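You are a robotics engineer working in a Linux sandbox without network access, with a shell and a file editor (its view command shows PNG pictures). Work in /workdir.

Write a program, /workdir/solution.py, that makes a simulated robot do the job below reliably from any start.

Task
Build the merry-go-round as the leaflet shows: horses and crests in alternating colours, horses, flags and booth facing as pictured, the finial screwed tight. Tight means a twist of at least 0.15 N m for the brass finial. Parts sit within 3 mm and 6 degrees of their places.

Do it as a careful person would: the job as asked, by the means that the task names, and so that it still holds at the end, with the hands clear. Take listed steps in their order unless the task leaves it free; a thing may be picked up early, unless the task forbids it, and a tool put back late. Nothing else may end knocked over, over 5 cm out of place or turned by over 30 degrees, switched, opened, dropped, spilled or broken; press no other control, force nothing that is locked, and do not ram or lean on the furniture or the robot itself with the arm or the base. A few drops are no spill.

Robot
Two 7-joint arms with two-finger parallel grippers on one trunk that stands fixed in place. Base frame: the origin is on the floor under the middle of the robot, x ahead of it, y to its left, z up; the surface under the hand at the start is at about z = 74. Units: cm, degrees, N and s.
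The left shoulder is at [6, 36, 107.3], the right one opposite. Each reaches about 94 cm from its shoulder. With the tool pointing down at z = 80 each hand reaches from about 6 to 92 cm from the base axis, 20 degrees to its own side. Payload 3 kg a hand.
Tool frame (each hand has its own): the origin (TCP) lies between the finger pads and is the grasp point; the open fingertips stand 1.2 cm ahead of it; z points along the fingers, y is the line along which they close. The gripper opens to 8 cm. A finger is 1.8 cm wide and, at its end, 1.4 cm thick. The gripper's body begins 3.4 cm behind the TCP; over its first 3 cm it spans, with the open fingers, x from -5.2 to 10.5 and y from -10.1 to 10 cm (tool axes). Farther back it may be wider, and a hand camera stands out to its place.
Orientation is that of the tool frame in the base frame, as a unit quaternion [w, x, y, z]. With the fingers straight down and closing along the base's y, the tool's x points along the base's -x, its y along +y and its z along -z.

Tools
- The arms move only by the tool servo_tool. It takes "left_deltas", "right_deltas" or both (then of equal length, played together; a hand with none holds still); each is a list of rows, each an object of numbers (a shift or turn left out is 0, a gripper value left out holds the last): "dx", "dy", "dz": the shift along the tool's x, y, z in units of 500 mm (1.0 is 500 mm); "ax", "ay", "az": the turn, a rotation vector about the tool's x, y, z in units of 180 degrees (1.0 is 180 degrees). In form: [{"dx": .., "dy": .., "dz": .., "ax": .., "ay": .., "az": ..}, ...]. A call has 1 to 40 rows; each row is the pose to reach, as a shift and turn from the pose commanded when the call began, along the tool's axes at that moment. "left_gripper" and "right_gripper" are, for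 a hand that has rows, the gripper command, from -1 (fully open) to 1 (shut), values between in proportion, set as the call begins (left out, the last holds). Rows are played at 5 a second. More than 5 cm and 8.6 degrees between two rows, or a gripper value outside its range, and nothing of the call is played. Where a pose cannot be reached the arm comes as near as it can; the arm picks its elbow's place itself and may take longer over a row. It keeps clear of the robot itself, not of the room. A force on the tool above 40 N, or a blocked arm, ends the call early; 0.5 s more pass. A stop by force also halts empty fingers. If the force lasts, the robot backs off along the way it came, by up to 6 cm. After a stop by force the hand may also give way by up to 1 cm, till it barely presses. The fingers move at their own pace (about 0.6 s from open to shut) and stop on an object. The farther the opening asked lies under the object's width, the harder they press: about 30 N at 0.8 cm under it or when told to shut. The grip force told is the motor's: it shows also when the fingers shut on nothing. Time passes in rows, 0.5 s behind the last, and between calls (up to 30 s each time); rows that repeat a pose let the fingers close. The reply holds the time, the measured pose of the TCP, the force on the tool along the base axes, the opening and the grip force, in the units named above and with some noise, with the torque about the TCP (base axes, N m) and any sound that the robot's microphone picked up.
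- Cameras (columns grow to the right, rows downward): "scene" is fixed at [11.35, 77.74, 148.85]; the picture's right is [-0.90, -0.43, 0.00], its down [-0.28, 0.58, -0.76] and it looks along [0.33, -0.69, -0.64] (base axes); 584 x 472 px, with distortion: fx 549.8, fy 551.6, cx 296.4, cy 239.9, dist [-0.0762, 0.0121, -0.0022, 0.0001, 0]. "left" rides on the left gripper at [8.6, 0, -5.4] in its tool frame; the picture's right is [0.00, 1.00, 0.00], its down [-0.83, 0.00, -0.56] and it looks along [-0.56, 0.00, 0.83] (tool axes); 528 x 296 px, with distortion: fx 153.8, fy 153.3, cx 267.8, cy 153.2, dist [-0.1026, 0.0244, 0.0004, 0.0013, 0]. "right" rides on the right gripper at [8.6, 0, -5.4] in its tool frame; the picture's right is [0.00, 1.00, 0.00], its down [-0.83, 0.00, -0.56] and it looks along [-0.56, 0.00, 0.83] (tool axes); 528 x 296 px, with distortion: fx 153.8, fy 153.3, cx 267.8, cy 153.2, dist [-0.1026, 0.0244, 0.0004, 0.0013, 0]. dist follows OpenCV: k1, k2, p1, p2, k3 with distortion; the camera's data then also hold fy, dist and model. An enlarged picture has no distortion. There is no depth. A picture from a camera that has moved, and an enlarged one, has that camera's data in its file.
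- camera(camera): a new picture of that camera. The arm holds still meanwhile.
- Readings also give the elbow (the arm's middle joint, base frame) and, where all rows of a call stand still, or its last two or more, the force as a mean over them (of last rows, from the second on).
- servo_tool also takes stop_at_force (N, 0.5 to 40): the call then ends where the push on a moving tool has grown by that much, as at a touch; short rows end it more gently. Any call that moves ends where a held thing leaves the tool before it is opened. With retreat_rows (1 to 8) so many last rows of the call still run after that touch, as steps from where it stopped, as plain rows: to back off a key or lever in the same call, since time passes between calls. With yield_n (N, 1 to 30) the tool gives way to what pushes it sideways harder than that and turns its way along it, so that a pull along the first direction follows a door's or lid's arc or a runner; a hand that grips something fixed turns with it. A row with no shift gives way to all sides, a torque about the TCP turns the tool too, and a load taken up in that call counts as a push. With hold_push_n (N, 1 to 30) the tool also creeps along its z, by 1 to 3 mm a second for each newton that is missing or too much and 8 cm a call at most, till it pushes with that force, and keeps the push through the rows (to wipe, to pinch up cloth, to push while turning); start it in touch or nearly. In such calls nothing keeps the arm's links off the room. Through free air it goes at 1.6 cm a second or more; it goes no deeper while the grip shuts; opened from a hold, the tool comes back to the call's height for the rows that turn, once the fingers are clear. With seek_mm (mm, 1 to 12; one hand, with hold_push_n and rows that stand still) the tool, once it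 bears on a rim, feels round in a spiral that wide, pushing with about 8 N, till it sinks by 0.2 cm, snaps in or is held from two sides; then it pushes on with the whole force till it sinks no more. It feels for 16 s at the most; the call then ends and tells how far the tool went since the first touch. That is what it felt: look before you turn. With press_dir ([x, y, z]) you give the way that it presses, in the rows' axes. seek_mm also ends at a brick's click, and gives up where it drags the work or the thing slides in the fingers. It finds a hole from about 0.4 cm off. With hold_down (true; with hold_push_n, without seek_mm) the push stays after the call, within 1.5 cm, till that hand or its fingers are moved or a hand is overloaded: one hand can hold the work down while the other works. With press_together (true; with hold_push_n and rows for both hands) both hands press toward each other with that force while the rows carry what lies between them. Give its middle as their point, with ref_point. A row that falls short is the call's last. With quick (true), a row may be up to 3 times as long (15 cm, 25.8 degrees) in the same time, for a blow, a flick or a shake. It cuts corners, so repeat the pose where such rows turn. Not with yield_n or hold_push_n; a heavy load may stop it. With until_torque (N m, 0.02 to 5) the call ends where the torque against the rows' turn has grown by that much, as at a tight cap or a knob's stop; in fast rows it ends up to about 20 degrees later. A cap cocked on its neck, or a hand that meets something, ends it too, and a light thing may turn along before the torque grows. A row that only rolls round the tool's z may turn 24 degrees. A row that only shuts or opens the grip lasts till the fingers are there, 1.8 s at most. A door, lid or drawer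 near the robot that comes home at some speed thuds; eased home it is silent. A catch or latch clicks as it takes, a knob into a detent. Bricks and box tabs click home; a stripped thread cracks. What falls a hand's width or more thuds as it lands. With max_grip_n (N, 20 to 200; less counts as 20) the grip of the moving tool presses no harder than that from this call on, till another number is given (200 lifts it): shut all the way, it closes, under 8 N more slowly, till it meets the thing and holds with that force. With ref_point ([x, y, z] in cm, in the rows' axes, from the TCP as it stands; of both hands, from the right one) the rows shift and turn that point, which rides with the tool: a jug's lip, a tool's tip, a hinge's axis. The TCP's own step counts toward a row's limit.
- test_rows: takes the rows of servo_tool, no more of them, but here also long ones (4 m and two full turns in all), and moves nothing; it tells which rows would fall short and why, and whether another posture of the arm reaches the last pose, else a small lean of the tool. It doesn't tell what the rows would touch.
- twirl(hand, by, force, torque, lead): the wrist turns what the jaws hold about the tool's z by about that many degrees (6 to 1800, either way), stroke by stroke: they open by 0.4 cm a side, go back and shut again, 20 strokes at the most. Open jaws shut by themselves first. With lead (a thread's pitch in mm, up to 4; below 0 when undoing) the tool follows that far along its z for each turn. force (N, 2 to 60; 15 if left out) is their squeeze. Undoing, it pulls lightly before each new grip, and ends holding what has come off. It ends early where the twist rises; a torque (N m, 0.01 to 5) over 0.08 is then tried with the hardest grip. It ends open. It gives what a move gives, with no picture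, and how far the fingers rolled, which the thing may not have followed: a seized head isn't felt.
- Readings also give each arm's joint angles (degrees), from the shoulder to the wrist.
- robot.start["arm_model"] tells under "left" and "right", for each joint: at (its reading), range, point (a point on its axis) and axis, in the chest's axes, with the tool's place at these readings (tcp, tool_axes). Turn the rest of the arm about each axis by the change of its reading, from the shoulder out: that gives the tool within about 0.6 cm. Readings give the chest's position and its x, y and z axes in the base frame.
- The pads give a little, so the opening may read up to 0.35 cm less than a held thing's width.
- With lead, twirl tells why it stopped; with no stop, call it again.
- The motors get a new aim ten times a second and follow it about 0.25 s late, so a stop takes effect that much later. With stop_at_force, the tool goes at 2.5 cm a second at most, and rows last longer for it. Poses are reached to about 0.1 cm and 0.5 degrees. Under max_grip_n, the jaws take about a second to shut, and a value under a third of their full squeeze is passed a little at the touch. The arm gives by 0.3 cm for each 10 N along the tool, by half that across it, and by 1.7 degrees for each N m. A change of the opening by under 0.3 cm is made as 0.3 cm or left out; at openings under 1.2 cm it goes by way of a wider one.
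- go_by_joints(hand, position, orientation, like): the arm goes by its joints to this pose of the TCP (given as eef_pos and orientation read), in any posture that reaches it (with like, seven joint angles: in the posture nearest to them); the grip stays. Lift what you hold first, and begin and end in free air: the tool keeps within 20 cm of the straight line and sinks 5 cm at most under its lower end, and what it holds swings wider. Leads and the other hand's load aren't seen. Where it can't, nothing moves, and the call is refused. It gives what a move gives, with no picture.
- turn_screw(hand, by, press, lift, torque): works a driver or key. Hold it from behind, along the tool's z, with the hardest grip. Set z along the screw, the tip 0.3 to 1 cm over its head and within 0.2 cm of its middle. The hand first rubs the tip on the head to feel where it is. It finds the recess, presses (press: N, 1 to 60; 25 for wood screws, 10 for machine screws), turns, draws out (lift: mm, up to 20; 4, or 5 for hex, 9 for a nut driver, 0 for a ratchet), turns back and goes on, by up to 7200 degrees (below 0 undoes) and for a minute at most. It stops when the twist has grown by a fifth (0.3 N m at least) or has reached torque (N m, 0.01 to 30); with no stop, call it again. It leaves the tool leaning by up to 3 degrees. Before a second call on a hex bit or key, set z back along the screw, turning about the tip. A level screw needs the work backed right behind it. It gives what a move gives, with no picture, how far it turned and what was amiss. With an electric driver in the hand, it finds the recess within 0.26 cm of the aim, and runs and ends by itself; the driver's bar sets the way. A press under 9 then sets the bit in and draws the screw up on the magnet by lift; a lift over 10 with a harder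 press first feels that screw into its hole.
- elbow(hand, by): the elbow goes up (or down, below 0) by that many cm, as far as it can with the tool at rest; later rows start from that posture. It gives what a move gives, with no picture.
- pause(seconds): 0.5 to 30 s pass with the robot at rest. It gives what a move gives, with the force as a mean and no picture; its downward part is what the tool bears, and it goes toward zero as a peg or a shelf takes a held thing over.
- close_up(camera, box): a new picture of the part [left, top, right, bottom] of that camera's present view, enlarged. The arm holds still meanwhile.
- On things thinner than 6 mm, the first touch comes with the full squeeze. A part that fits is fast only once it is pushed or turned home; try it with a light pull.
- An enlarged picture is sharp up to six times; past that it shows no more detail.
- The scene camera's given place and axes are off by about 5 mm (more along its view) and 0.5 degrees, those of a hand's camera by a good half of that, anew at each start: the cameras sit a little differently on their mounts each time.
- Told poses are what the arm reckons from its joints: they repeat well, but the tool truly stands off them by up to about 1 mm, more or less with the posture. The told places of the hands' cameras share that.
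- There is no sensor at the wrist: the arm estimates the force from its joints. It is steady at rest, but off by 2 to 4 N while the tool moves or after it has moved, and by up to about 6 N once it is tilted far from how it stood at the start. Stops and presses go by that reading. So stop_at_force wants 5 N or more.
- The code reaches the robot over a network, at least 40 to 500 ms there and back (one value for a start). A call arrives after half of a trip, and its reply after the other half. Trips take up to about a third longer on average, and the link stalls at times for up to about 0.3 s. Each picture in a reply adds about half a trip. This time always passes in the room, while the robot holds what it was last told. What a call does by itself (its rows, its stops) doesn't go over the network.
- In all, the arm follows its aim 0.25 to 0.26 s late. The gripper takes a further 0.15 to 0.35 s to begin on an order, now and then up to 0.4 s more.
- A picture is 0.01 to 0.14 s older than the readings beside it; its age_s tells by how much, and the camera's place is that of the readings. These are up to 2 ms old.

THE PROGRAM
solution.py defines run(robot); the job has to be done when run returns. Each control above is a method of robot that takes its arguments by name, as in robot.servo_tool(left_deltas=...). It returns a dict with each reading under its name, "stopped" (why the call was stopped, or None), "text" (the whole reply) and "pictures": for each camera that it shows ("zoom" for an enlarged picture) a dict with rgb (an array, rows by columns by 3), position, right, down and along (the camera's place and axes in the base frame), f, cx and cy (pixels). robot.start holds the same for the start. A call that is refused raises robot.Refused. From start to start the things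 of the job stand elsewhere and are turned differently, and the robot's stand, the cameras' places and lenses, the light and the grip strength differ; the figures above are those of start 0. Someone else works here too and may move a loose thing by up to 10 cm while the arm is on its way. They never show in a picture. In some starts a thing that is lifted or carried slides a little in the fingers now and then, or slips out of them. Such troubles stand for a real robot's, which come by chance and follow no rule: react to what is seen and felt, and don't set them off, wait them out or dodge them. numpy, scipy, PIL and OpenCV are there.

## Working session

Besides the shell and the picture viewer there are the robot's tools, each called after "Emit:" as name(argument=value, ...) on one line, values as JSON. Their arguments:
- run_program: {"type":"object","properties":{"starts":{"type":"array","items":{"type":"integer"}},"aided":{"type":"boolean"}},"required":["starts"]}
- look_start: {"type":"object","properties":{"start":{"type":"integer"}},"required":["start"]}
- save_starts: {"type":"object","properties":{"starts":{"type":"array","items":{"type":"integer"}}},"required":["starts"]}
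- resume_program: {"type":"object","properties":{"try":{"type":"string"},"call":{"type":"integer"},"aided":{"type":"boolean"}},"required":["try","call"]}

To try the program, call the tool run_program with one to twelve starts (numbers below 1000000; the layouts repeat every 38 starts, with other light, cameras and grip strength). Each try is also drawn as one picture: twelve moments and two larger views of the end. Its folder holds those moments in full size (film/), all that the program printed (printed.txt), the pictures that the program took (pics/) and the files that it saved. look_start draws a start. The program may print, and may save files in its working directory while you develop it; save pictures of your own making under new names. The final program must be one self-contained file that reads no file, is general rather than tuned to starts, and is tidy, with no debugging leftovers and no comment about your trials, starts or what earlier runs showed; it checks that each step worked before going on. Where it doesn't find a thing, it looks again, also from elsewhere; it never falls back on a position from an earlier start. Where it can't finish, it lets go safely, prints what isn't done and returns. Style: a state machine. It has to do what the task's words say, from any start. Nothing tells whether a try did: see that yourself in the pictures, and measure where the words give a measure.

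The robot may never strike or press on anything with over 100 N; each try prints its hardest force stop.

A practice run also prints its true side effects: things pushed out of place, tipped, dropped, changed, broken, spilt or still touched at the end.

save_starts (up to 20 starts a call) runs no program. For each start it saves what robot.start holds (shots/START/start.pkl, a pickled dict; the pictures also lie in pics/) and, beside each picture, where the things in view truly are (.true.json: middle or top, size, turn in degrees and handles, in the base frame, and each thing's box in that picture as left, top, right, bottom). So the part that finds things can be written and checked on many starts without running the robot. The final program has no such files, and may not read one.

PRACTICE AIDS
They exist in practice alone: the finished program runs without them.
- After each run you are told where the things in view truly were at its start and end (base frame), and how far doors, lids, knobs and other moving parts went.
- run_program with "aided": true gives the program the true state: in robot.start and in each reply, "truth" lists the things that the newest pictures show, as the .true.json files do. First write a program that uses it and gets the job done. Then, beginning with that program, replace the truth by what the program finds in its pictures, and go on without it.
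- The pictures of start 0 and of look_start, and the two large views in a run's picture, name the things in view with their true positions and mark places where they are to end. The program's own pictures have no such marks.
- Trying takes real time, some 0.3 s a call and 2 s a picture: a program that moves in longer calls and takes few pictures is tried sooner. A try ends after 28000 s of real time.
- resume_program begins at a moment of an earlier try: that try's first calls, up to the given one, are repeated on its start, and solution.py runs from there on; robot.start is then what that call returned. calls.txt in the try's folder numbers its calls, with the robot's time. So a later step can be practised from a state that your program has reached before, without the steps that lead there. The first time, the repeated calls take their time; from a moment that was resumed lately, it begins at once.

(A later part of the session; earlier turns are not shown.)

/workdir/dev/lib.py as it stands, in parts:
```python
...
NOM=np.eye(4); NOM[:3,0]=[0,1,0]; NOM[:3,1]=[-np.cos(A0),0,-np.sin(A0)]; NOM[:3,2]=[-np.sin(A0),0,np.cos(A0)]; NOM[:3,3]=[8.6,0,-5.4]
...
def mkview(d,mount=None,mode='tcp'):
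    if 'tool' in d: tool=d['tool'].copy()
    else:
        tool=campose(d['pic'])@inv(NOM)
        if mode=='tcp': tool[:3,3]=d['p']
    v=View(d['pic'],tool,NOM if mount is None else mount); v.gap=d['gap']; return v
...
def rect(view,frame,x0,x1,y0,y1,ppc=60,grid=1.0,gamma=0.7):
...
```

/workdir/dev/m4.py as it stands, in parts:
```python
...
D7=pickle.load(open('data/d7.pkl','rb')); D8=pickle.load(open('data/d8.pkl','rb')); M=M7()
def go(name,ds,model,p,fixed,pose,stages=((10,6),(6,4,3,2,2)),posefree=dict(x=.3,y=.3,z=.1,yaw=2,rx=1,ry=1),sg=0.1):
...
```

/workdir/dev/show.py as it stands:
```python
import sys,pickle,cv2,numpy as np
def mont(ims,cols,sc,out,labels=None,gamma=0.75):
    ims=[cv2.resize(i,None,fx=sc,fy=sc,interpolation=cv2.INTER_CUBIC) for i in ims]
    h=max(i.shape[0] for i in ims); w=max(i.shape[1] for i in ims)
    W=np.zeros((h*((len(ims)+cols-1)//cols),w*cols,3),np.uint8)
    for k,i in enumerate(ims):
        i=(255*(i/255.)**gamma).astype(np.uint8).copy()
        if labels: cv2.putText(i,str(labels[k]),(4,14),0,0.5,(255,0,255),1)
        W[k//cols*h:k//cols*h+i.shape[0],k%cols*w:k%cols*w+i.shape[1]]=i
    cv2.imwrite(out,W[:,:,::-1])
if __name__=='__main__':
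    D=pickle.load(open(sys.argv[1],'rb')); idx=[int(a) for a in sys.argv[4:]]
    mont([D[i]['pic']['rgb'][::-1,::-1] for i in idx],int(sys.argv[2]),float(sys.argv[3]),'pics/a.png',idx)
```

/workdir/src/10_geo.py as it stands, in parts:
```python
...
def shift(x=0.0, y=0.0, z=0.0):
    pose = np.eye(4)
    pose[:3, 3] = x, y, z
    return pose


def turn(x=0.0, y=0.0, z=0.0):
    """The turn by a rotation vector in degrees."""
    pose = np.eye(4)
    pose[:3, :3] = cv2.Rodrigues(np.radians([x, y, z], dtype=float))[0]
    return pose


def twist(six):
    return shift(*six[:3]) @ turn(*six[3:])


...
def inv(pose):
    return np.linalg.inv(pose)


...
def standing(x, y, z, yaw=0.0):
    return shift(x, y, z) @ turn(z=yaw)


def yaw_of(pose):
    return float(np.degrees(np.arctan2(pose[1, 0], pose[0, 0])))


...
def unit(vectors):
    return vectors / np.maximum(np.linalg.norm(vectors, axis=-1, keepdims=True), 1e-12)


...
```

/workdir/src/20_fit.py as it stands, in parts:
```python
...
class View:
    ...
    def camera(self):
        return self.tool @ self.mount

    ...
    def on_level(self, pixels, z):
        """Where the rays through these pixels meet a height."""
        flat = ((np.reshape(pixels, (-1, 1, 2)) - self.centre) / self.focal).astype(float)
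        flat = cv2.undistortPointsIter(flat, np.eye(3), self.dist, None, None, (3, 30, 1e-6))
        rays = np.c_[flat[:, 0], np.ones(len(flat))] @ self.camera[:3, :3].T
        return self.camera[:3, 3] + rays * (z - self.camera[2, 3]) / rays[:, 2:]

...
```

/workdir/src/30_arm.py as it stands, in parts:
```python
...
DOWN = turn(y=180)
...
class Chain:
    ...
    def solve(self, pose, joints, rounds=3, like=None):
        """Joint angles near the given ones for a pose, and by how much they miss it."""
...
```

View /workdir/start0/pics/000_scene.png

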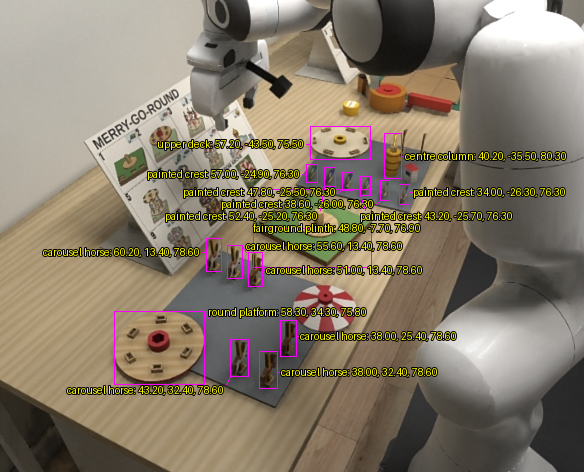

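View /workdir/pics/leaf.png

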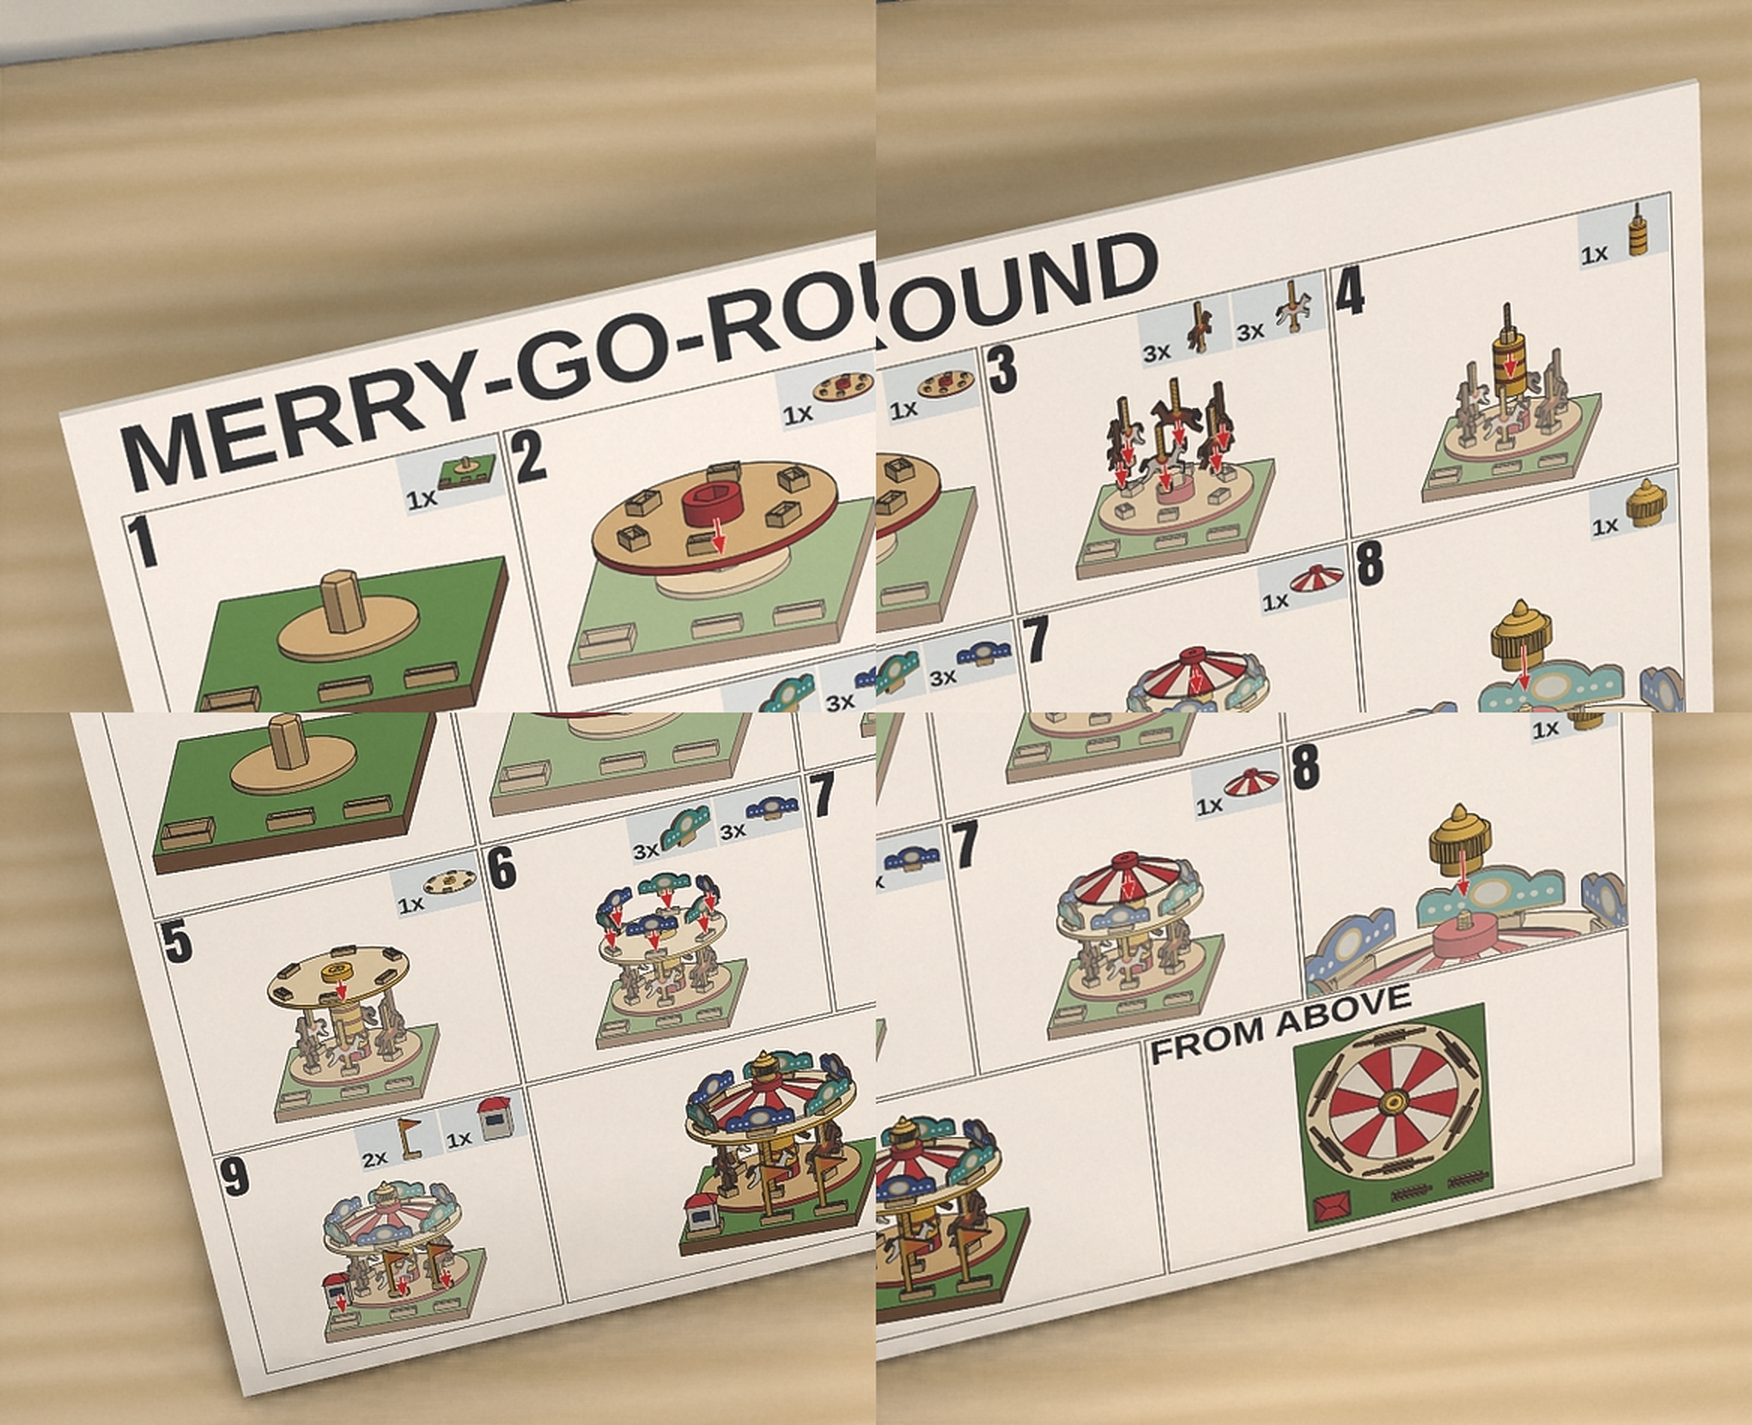

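View /workdir/pics/a.png

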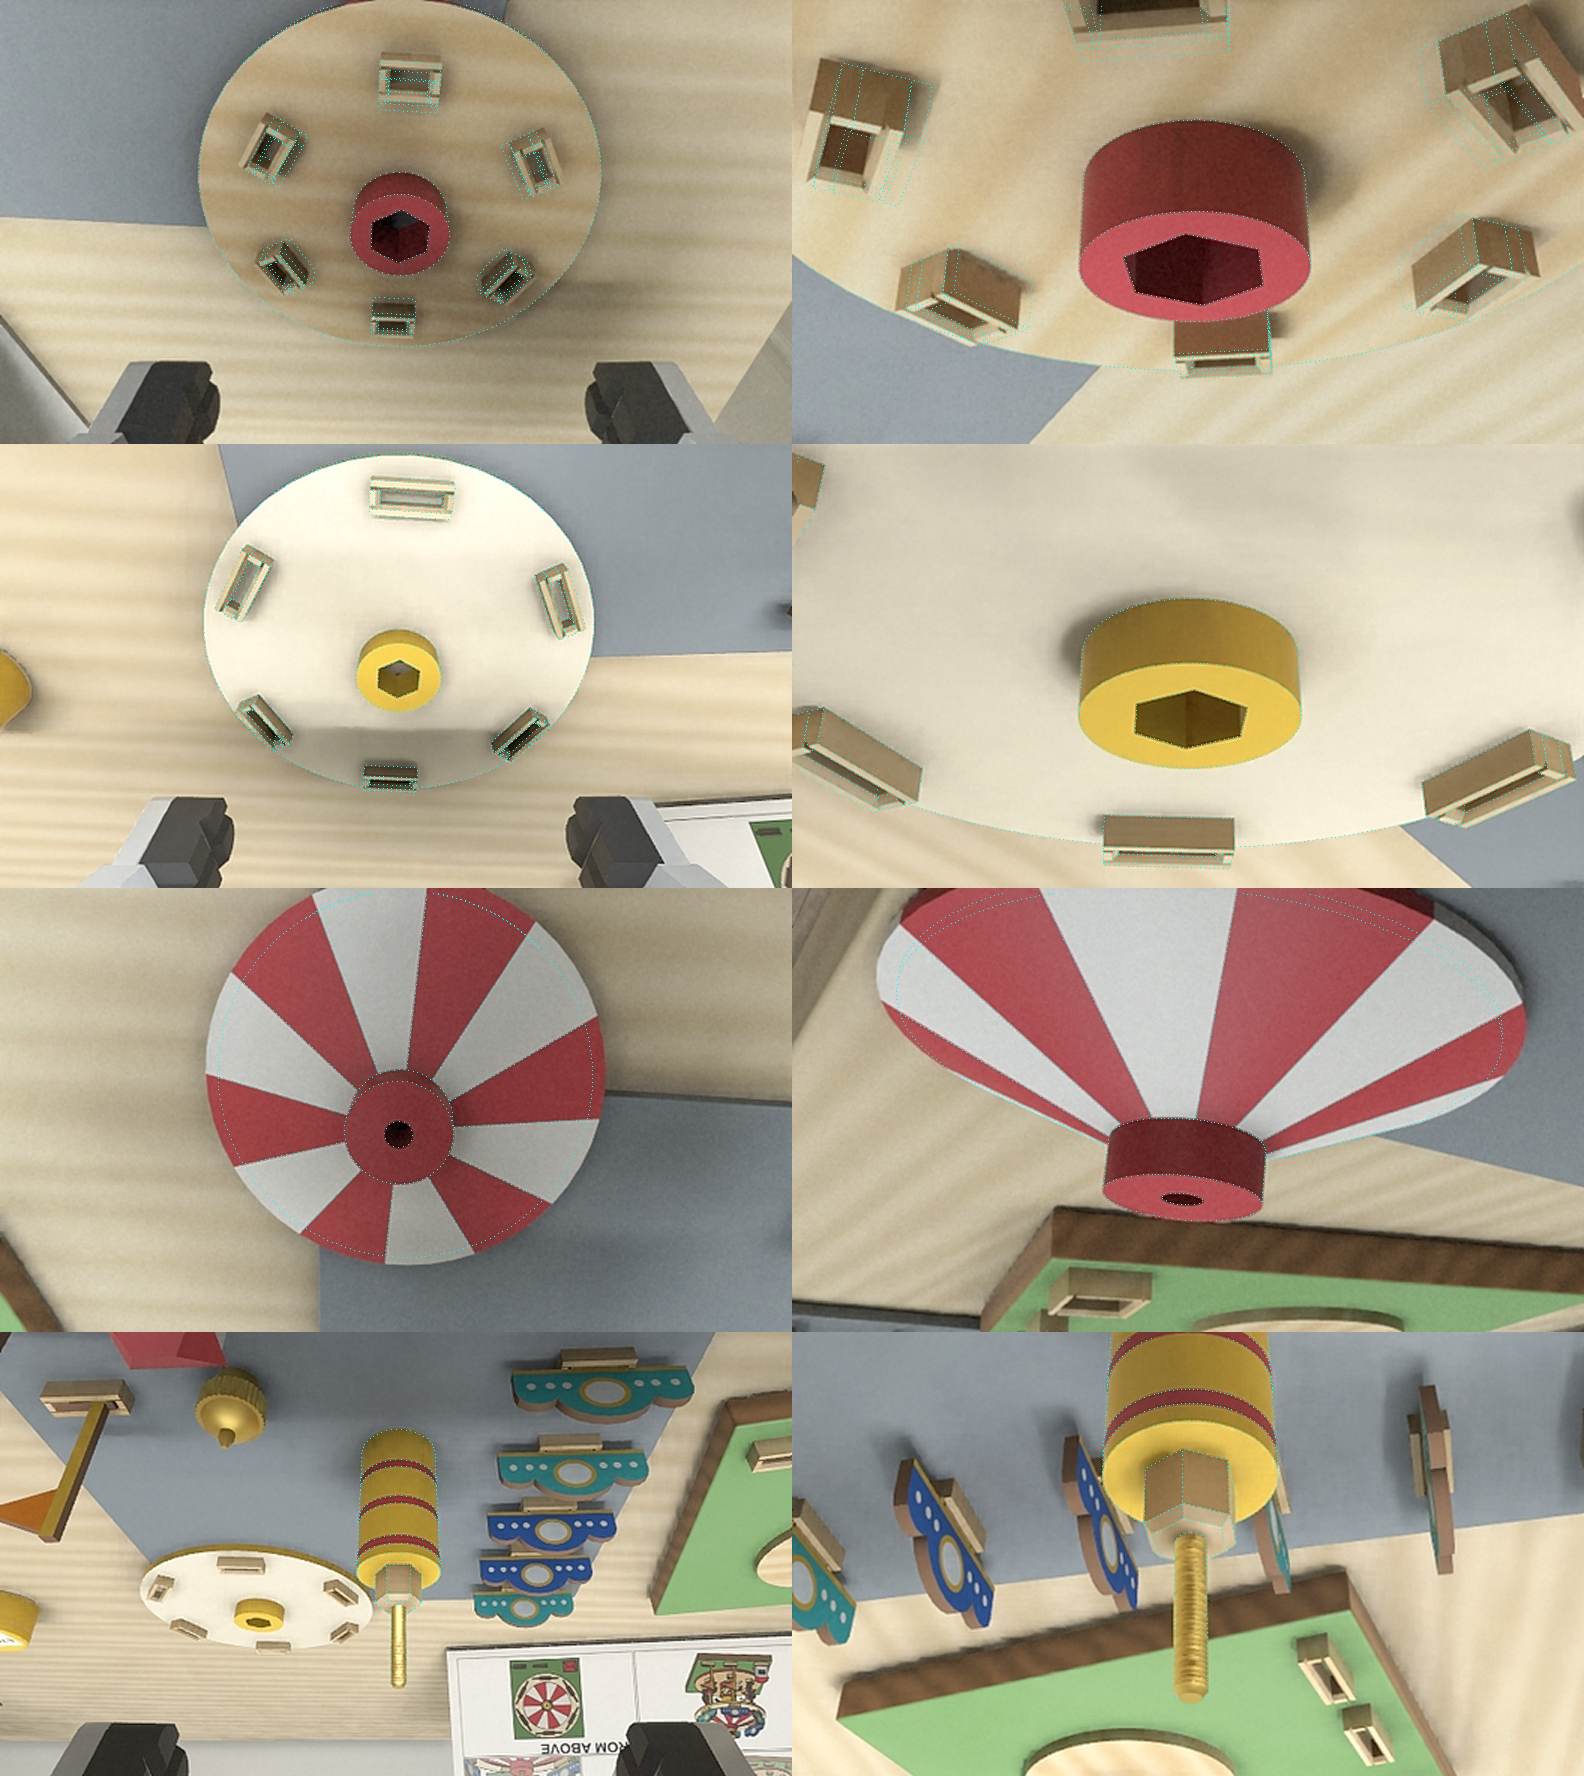

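```bash
cd /workdir && cat > dev/m5.py <<'E'
from m4 import *
a,_=go('platform',D8[0:8],disc,dict(R=7.6,t=0.6,hr=1.8,hz=2.2,hex=2.04,sl=1.24,sw=0.64,sh=1.0,sr=5.4,wall=.32,bev=.125),(),(71.9,43,74.7,87))
c,_=go('canopy',D8[13:16],canopy,dict(R=5.8,t=0.3,hr=1.4,cz=2.0,hz=3.0,hole=0.35),(),(44.5,21.9,74.7,55))
mont([a[0],a[5],c[0],c[1]],2,1,'pics/a.png',gamma=1)
E
python dev/m5.py; python dev/show.py data/d8.pkl 3 1.2 8 9 10 11 12 22 23 24 25 26 27 28 && cp pics/a.png pics/b.png && python dev/m5.py >/dev/null
```

```text
== platform
reach 2 n 8791 rms 0.160 inl 0.84
reach 2 n 8790 rms 0.160 inl 0.84
x=71.935(0.016)  y=42.935(0.016)  z=74.667(0.030)  yaw=86.658(0.037)  rx=0.033(0.047)  ry=0.059(0.044)  R=7.585(0.011)  t=0.616(0.021)  hr=1.793(0.003)  hz=2.203(0.021)  hex=2.038(0.009)  sl=1.253(0.008)  sw=0.637(0.006)  sh=0.889(0.005)  sr=5.387(0.007)  wall=0.309(0.003)  bev=0.123(0.004)
== canopy
reach 2 n 1959 rms 0.176 inl 0.92
reach 2 n 1958 rms 0.174 inl 0.92
x=44.602(0.022)  y=21.940(0.020)  z=74.765(0.029)  yaw=54.588(0.082)  rx=-2.175(0.084)  ry=-4.577(0.084)  R=5.793(0.009)  t=0.008(0.015)  hr=1.387(0.006)  cz=2.093(0.017)  hz=3.086(0.016)  hole=0.362(0.017)
```

View /workdir/pics/a.png

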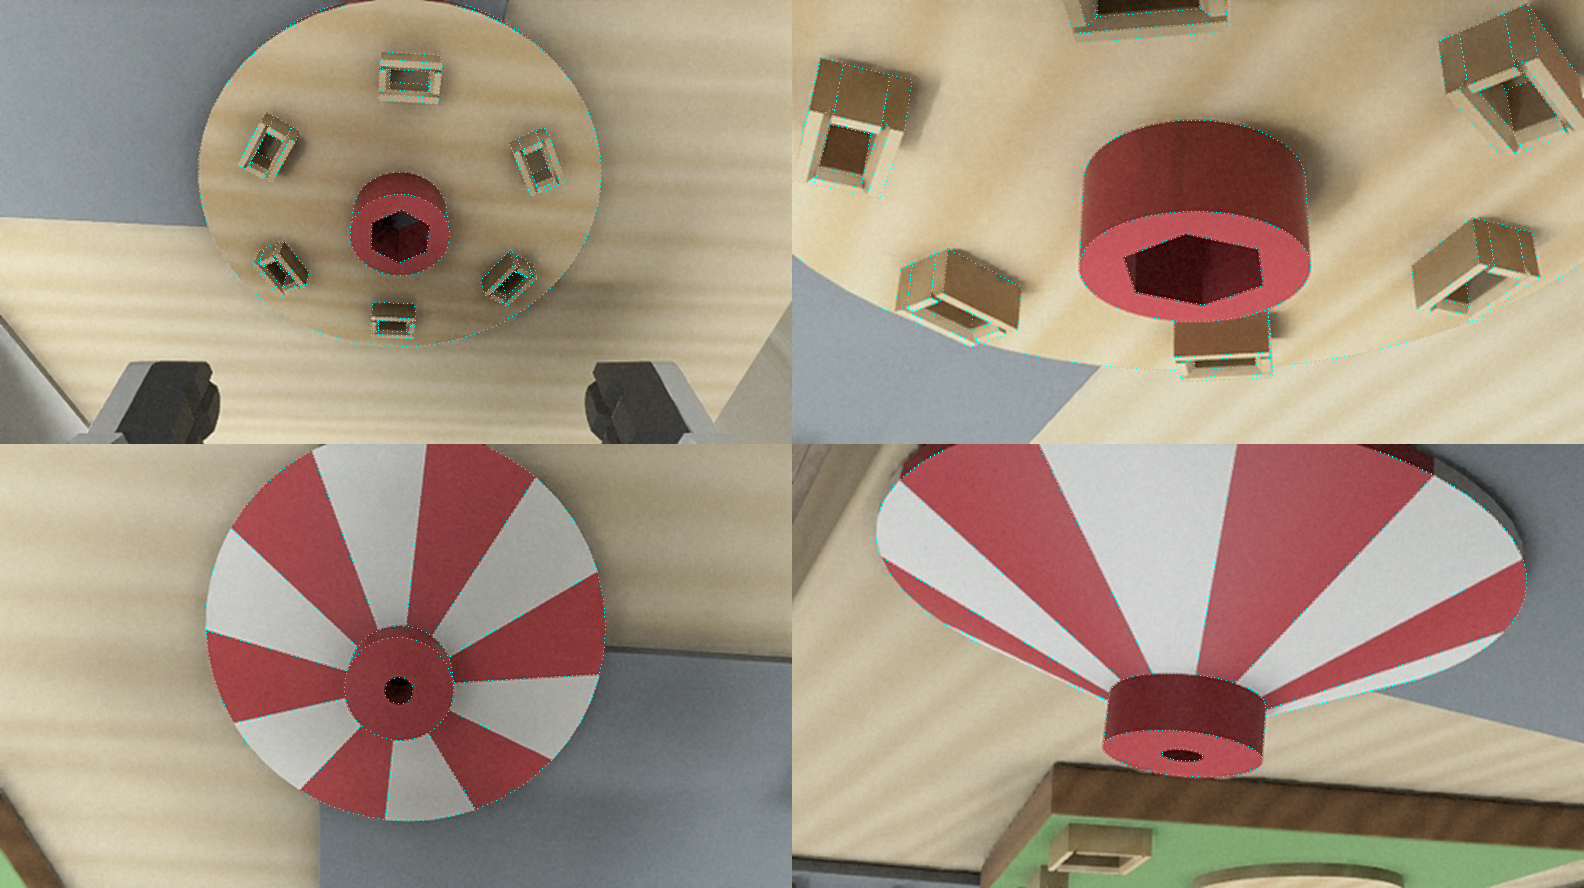

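View /workdir/pics/b.png

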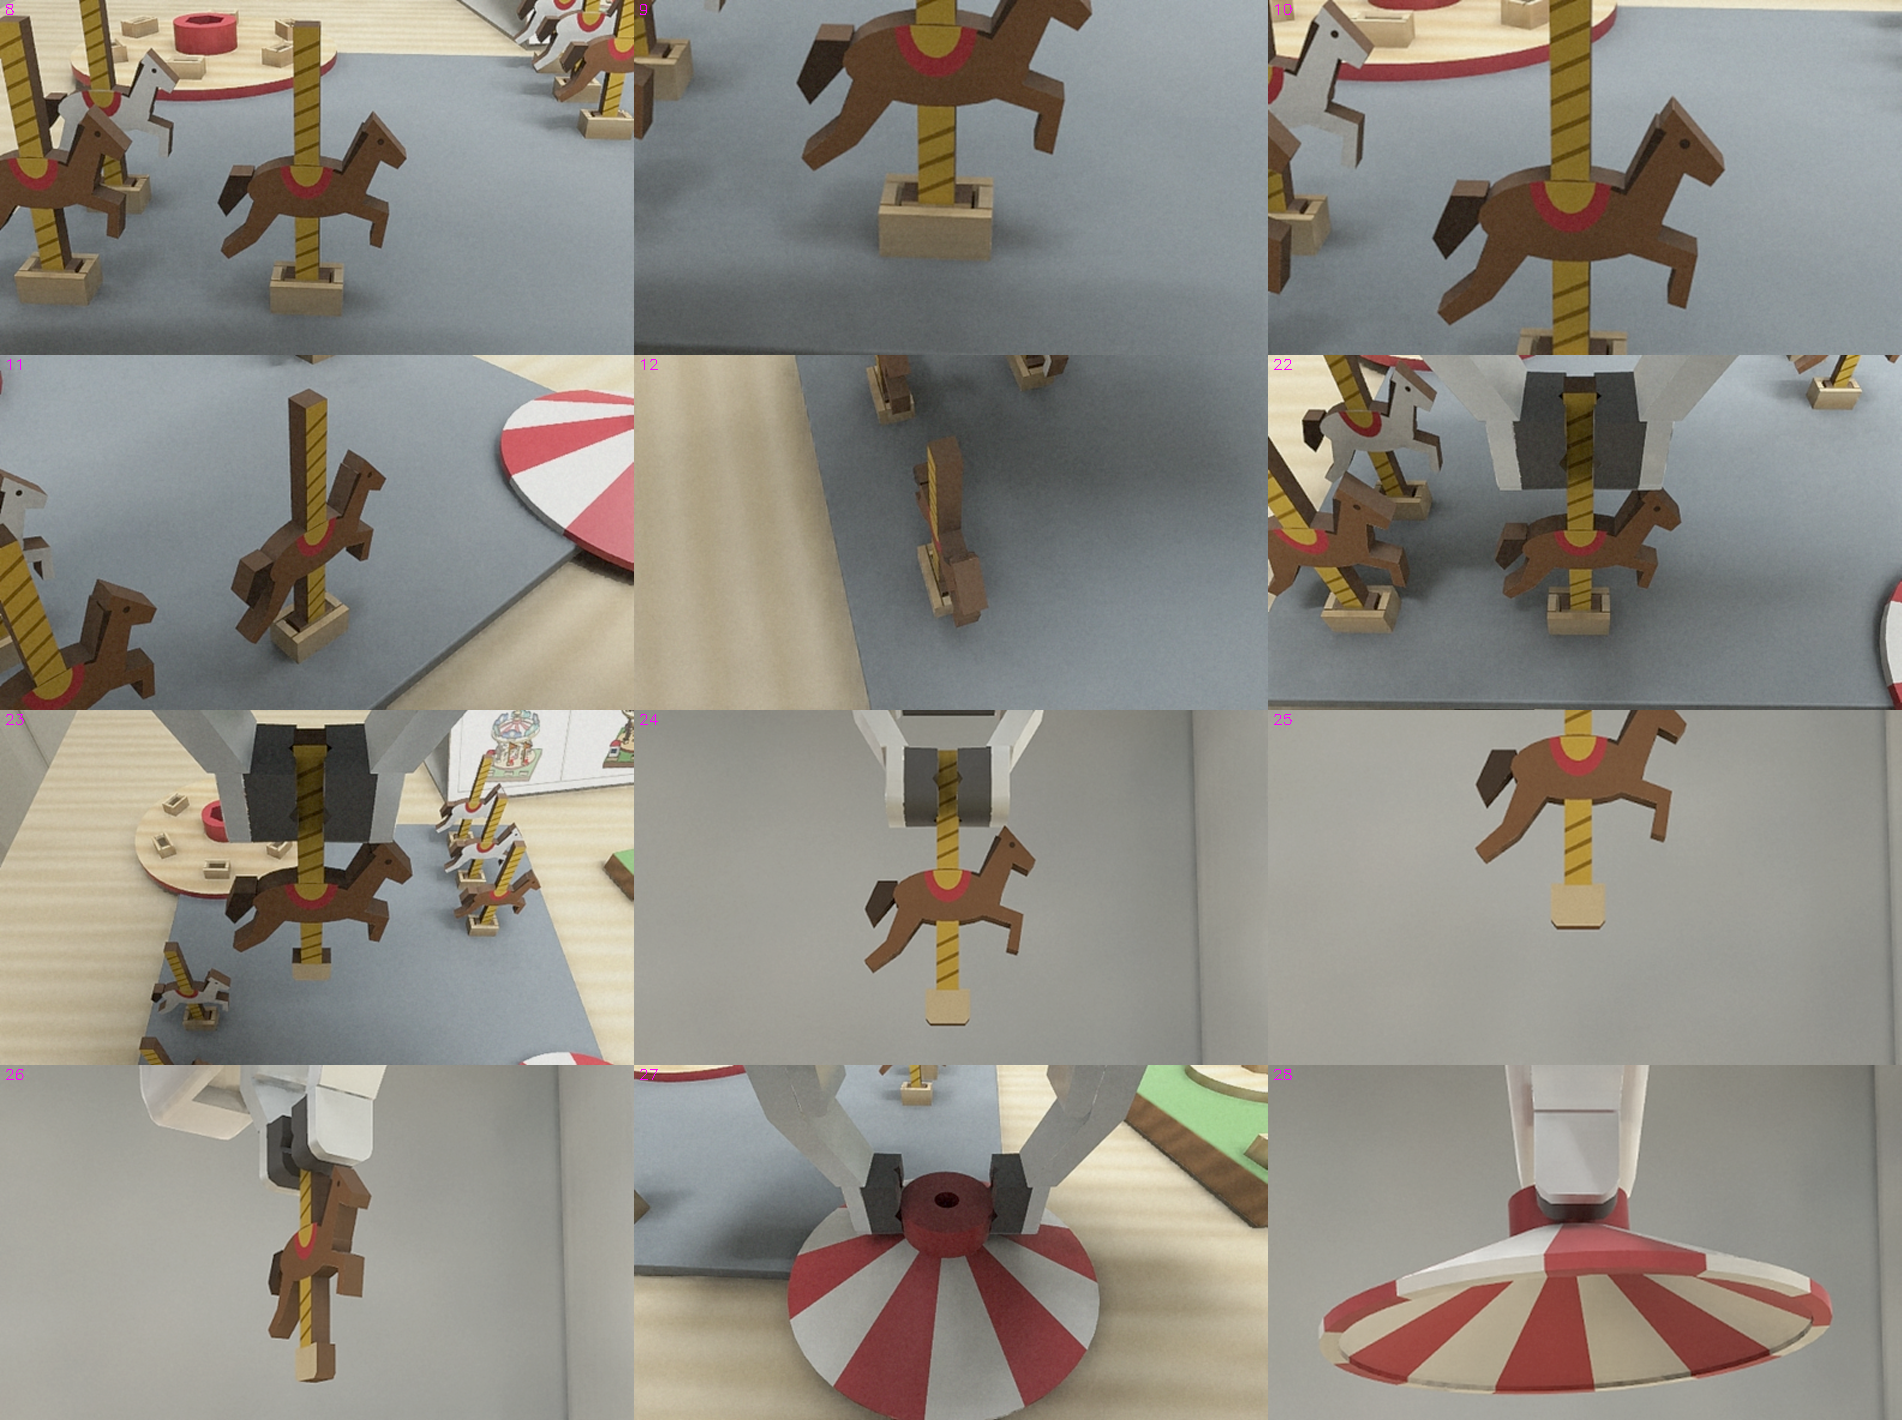

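```bash
cd /workdir && cat > dev/m6.py <<'E'
from m4 import *
c,_=go('canopy',D8[13:16],canopy,dict(R=5.8,t=0.4,hr=1.4,cz=2.5,hz=3.5,hole=0.35),(),(44.6,21.94,74.4,54.6),posefree=dict(x=.3,y=.3,z=.1,yaw=2,rx=5,ry=5))
import json
for t in json.load(open('shots/7/pics/000_left.true.json'))[:20] if isinstance(json.load(open('shots/7/pics/000_left.true.json')),list) else json.load(open('shots/7/pics/000_left.true.json')).items(): print(t)
def V(d): return mkview(d,NOM@twist(M[d['hand']]))
F=standing(48.1,36.7,74.7,-93)@shift(0,-0.3,0)@turn(x=90)
a=rect(V(D8[8]),F,-3,3,-0.5,8.5,110,0.5)
d=D8[24]; H=d['other']; print(H[:3,3],yaw_of(H@inv(DOWN)))
F2=standing(*(H[:3,3]-[0,0,7.1]),yaw_of(H@inv(DOWN))-90)@shift(0,-0.3,0)@turn(x=90)
b=rect(V(d),F2,-3,3,-0.5,8.5,110,0.5)
mont([a,b],2,1,'pics/a.png',gamma=1)
E
python dev/m6.py; python dev/show.py data/d7.pkl 4 0.9 58 59 60 61 62 63 64 65 66 67 68 69 70 71 72 73 && cp pics/a.png pics/b.png && python dev/m6.py >/dev/null
```

```text
== canopy
reach 2 n 1961 rms 0.183 inl 0.91
reach 2 n 1961 rms 0.172 inl 0.90
x=44.635(0.022)  y=21.962(0.021)  z=74.371(0.036)  yaw=54.609(0.082)  rx=-2.198(0.084)  ry=-4.719(0.081)  R=5.791(0.009)  t=0.400(0.027)  hr=1.386(0.006)  cz=2.495(0.028)  hz=3.490(0.028)  hole=0.362(0.017)
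('time_s', 0.0)
('things', [{'name': 'fairground plinth', 'centre': [59.2, 1.6, 76.9], 'size': [17.0, 19.6, 5.8], 'yaw': -77.0, 'tilt': 0, 'foot_top_z': [74.0, 79.8], 'box': [140, 91, 246, 181]}, {'name': 'round platform', 'centre': [71.9, 43.0, 75.8], 'size': [15.0, 15.2, 2.2], 'yaw': 87.0, 'tilt': 0, 'foot_top_z': [74.7, 76.9], 'box': [330, 160, 386, 201]}, {'name': 'carousel horse', 'centre': [53.7, 43.4, 78.6], 'size': [4.8, 0.6, 7.8], 'yaw': -93.0, 'tilt': 0, 'foot_top_z': [74.7, 82.5], 'box': [382, 122, 415, 141]}, {'name': 'carousel horse', 'centre': [48.1, 36.7, 78.6], 'size': [4.8, 0.6, 7.8], 'yaw': -93.0, 'tilt': 0, 'foot_top_z': [74.7, 82.5], 'box': [361, 94, 394, 109]}, {'name': 'carousel horse', 'centre': [69.5, 23.4, 78.6], 'size': [4.8, 0.6, 7.8], 'yaw': -93.0, 'tilt': 0, 'foot_top_z': [74.7, 82.5], 'box': [281, 178, 300, 201]}, {'name': 'carousel horse', 'centre': [48.5, 43.7, 78.6], 'size': [4.8, 0.6, 7.8], 'yaw': -93.0, 'tilt': 0, 'foot_top_z': [74.7, 82.5], 'box': [394, 97, 433, 113]}, {'name': 'carousel horse', 'centre': [65.0, 23.7, 78.6], 'size': [4.8, 0.6, 7.8], 'yaw': -93.0, 'tilt': 0, 'foot_top_z': [74.7, 82.5], 'box': [283, 164, 303, 187]}, {'name': 'carousel horse', 'centre': [60.4, 24.0, 78.6], 'size': [4.8, 0.6, 7.8], 'yaw': -93.0, 'tilt': 0, 'foot_top_z': [74.7, 82.5], 'box': [286, 147, 308, 170]}, {'name': 'centre column', 'centre': [54.2, -22.9, 80.3], 'size': [3.4, 3.4, 11.1], 'yaw': 179.0, 'tilt': 0, 'foot_top_z': [74.7, 85.8], 'box': [11, 117, 101, 152]}, {'name': 'upper deck', 'centre': [70.1, -32.8, 75.5], 'size': [15.8, 16.0, 1.6], 'yaw': 147.0, 'tilt': 0, 'foot_top_z': [74.7, 76.4], 'box': [60, 153, 125, 195]}, {'name': 'painted crest', 'centre': [44.2, -15.6, 76.3], 'size': [6.4, 0.4, 3.2], 'yaw': -88.0, 'tilt': 0, 'foot_top_z': [74.7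, 77.9], 'box': [64, 75, 107, 79]}, {'name': 'painted crest', 'centre': [48.8, -15.4, 76.3], 'size': [6.4, 0.4, 3.2], 'yaw': -88.0, 'tilt': 0, 'foot_top_z': [74.7, 77.9], 'box': [84, 100, 120, 107]}, {'name': 'painted crest', 'centre': [58.0, -15.1, 76.3], 'size': [6.4, 0.4, 3.2], 'yaw': -88.0, 'tilt': 0, 'foot_top_z': [74.7, 77.9], 'box': [112, 139, 141, 147]}, {'name': 'painted crest', 'centre': [53.4, -15.2, 76.3], 'size': [6.4, 0.4, 3.2], 'yaw': -88.0, 'tilt': 0, 'foot_top_z': [74.7, 77.9], 'box': [100, 121, 131, 129]}, {'name': 'painted crest', 'centre': [62.6, -14.9, 76.3], 'size': [6.4, 0.4, 3.2], 'yaw': -88.0, 'tilt': 0, 'foot_top_z': [74.7, 77.9], 'box': [123, 155, 150, 163]}, {'name': 'painted crest', 'centre': [67.2, -14.7, 76.3], 'size': [6.4, 0.4, 3.2], 'yaw': -88.0, 'tilt': 0, 'foot_top_z': [74.7, 77.9], 'box': [132, 170, 158, 178]}])
[55.06  7.99 97.  ] 89.83745921755875
```

View /workdir/pics/a.png

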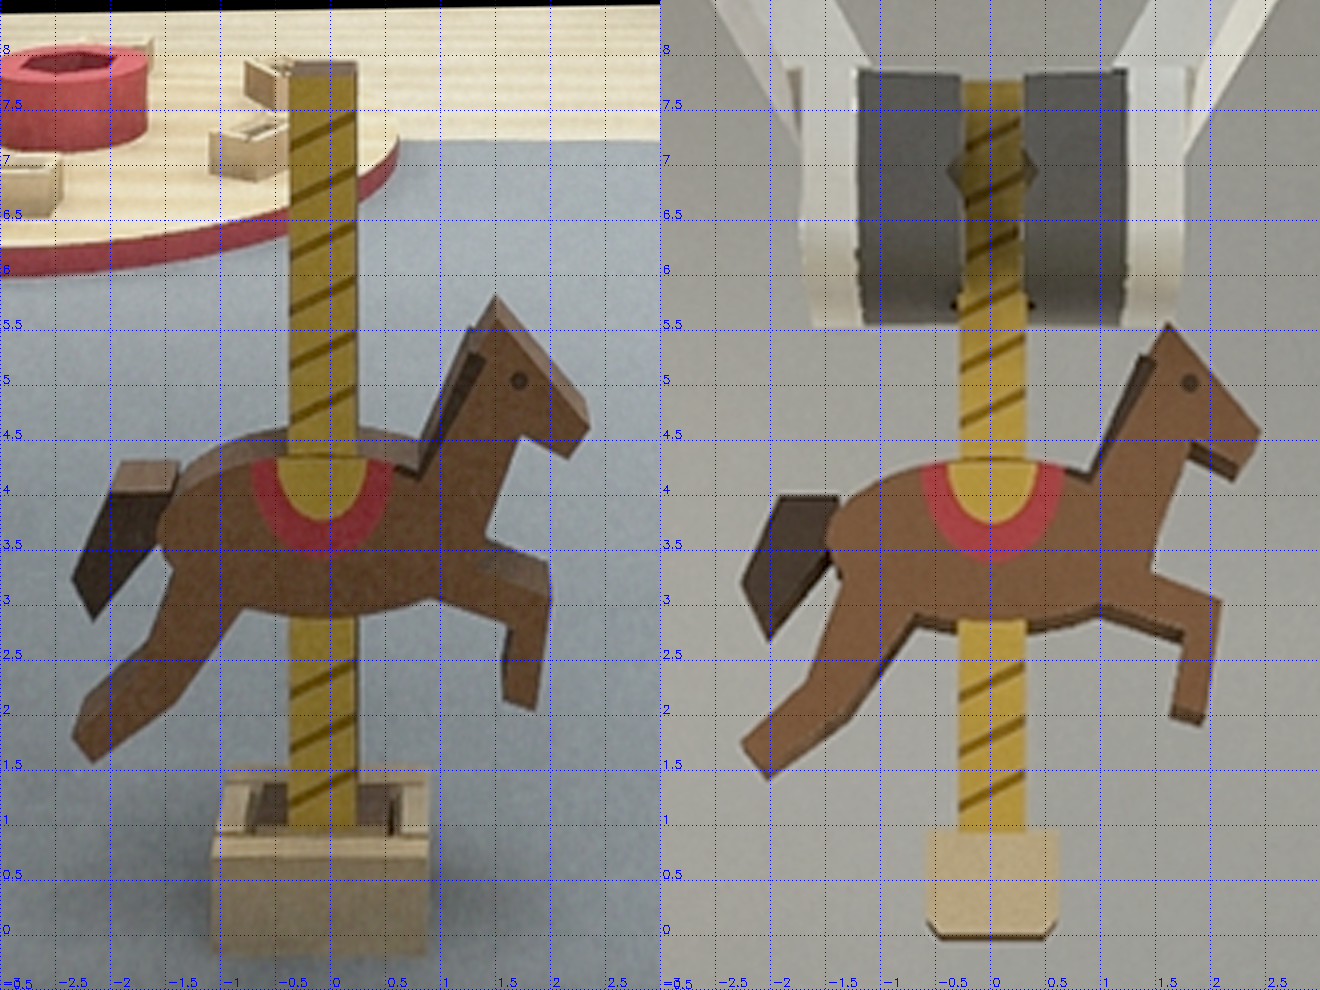

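View /workdir/pics/b.png

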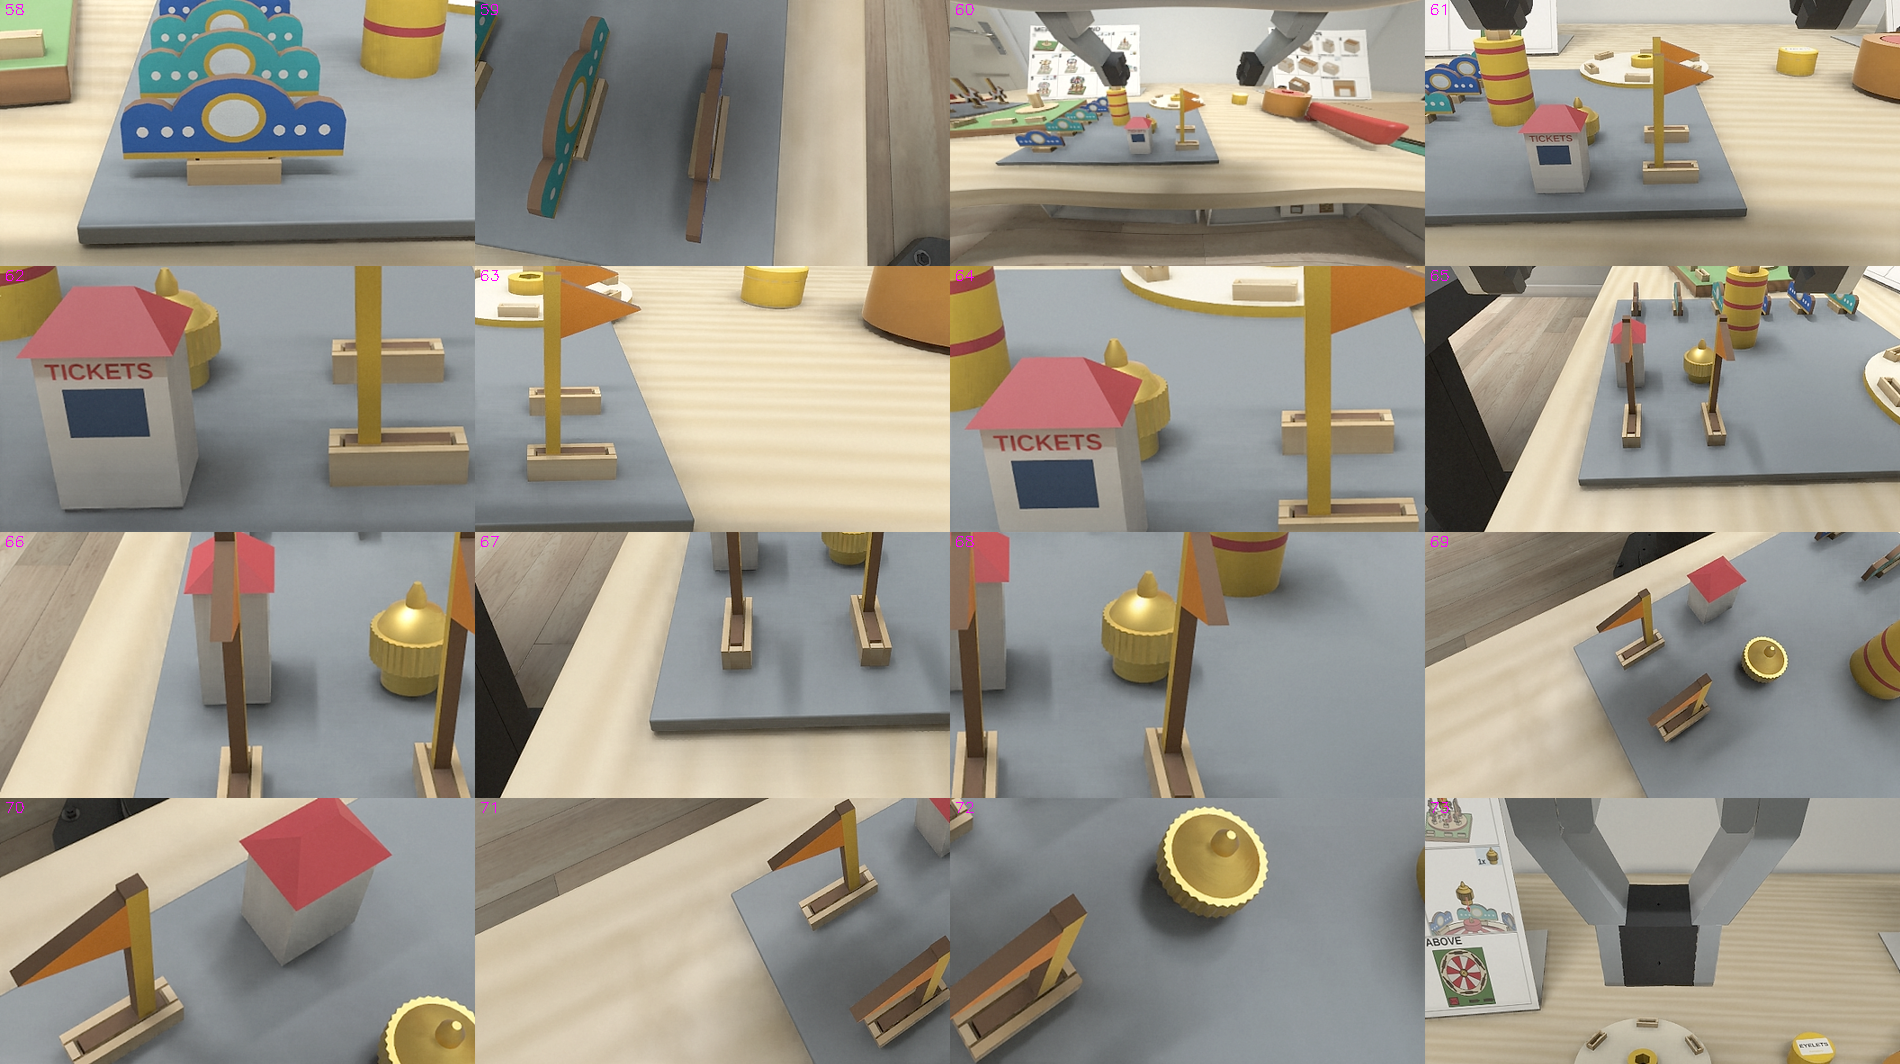

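```bash
cd /workdir && cat > dev/m7.py <<'E'
from m4 import *
def V(d): return mkview(d,NOM@twist(M[d['hand']]))
def tri(obs):
    A=np.zeros((3,3)); b=np.zeros(3)
    for i,(u,v) in obs:   # in the montage (rotated, scale .9)
        w=V(D7[i]); px=np.array([527-u/0.9,295-v/0.9]); c=w.camera[:3,3]; d=unit(w.on_level(px,70)[0]-c)
        P=np.eye(3)-np.outer(d,d); A+=P; b+=P@c
    return np.linalg.solve(A,b)
if __name__=='__main__':
    print('flag1 top',tri([(61,(1658-1425,40)),(69,(1645-1425,592-532)),(65,(1626-1425,318-266))]))
    print('finial tip',tri([(64,(1115-950,340-266)),(68,(1147-950,572-532)),(72,(1232-950,835-798))]))
    print('booth roof',tri([(62,(98,286-266)),(69,(1716-1425,567-532))]))
    for i in (62,):
        w=V(D7[i]); print(w.on_level(np.array([[527-63/.9,295-(506-266)/.9],[527-183/.9,295-(506-266)/.9],[527-330/.9,295-(485-266)/.9],[527-467/.9,295-(485-266)/.9]]),74.7))
    F=standing(44.2,-15.6,74.7,-88)@shift(0,-0.2,0)@turn(x=90)
    a=rect(V(D7[58]),F,-3.6,3.6,-0.5,3.6,150,0.5)
    mont([a],1,1,'pics/a.png',gamma=1)
E
python dev/m7.py
```

```text
flag1 top [ 45.389 -34.982  82.215]
finial tip [ 50.056 -29.414  77.978]
booth roof [ 44.605 -29.609  79.541]
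[[ 43.962 -28.305  74.7  ]
 [ 43.963 -30.912  74.7  ]
 [ 44.757 -34.068  74.7  ]
 [ 44.759 -37.173  74.7  ]]
```

View /workdir/pics/a.png

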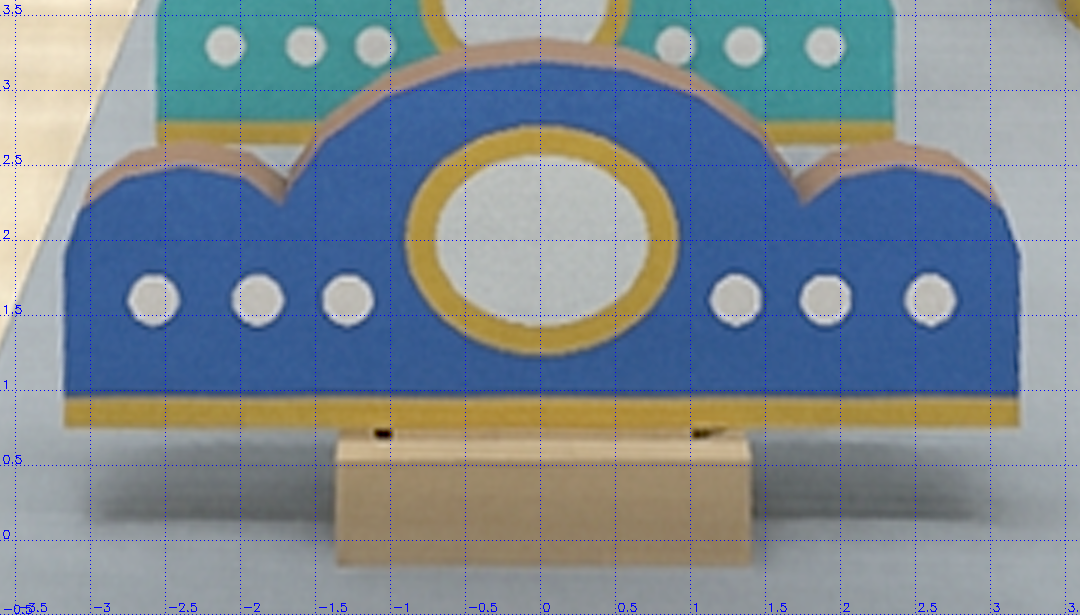

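```bash
cd /workdir && cat > dev/m8.py <<'E'
from m7 import *
a=rect(V(D7[61]),standing(45.2,-35.62,74.7,-90)@shift(0,-0.2,0)@turn(x=90),-2,3,-0.5,8,100,0.5)
b=rect(V(D7[62]),standing(44.96,-29.6,74.7,-90)@shift(0,-1,0)@turn(x=90),-2,2,-0.5,6,130,0.5)
c=rect(V(D7[68]),standing(50.05,-29.4,74.7,0)@turn(x=90),-2,2,-1,4,160,0.5)
mont([a,b,c],3,1,'pics/b.png',gamma=1)
E
python dev/m8.py
```

```text
(no output)
```

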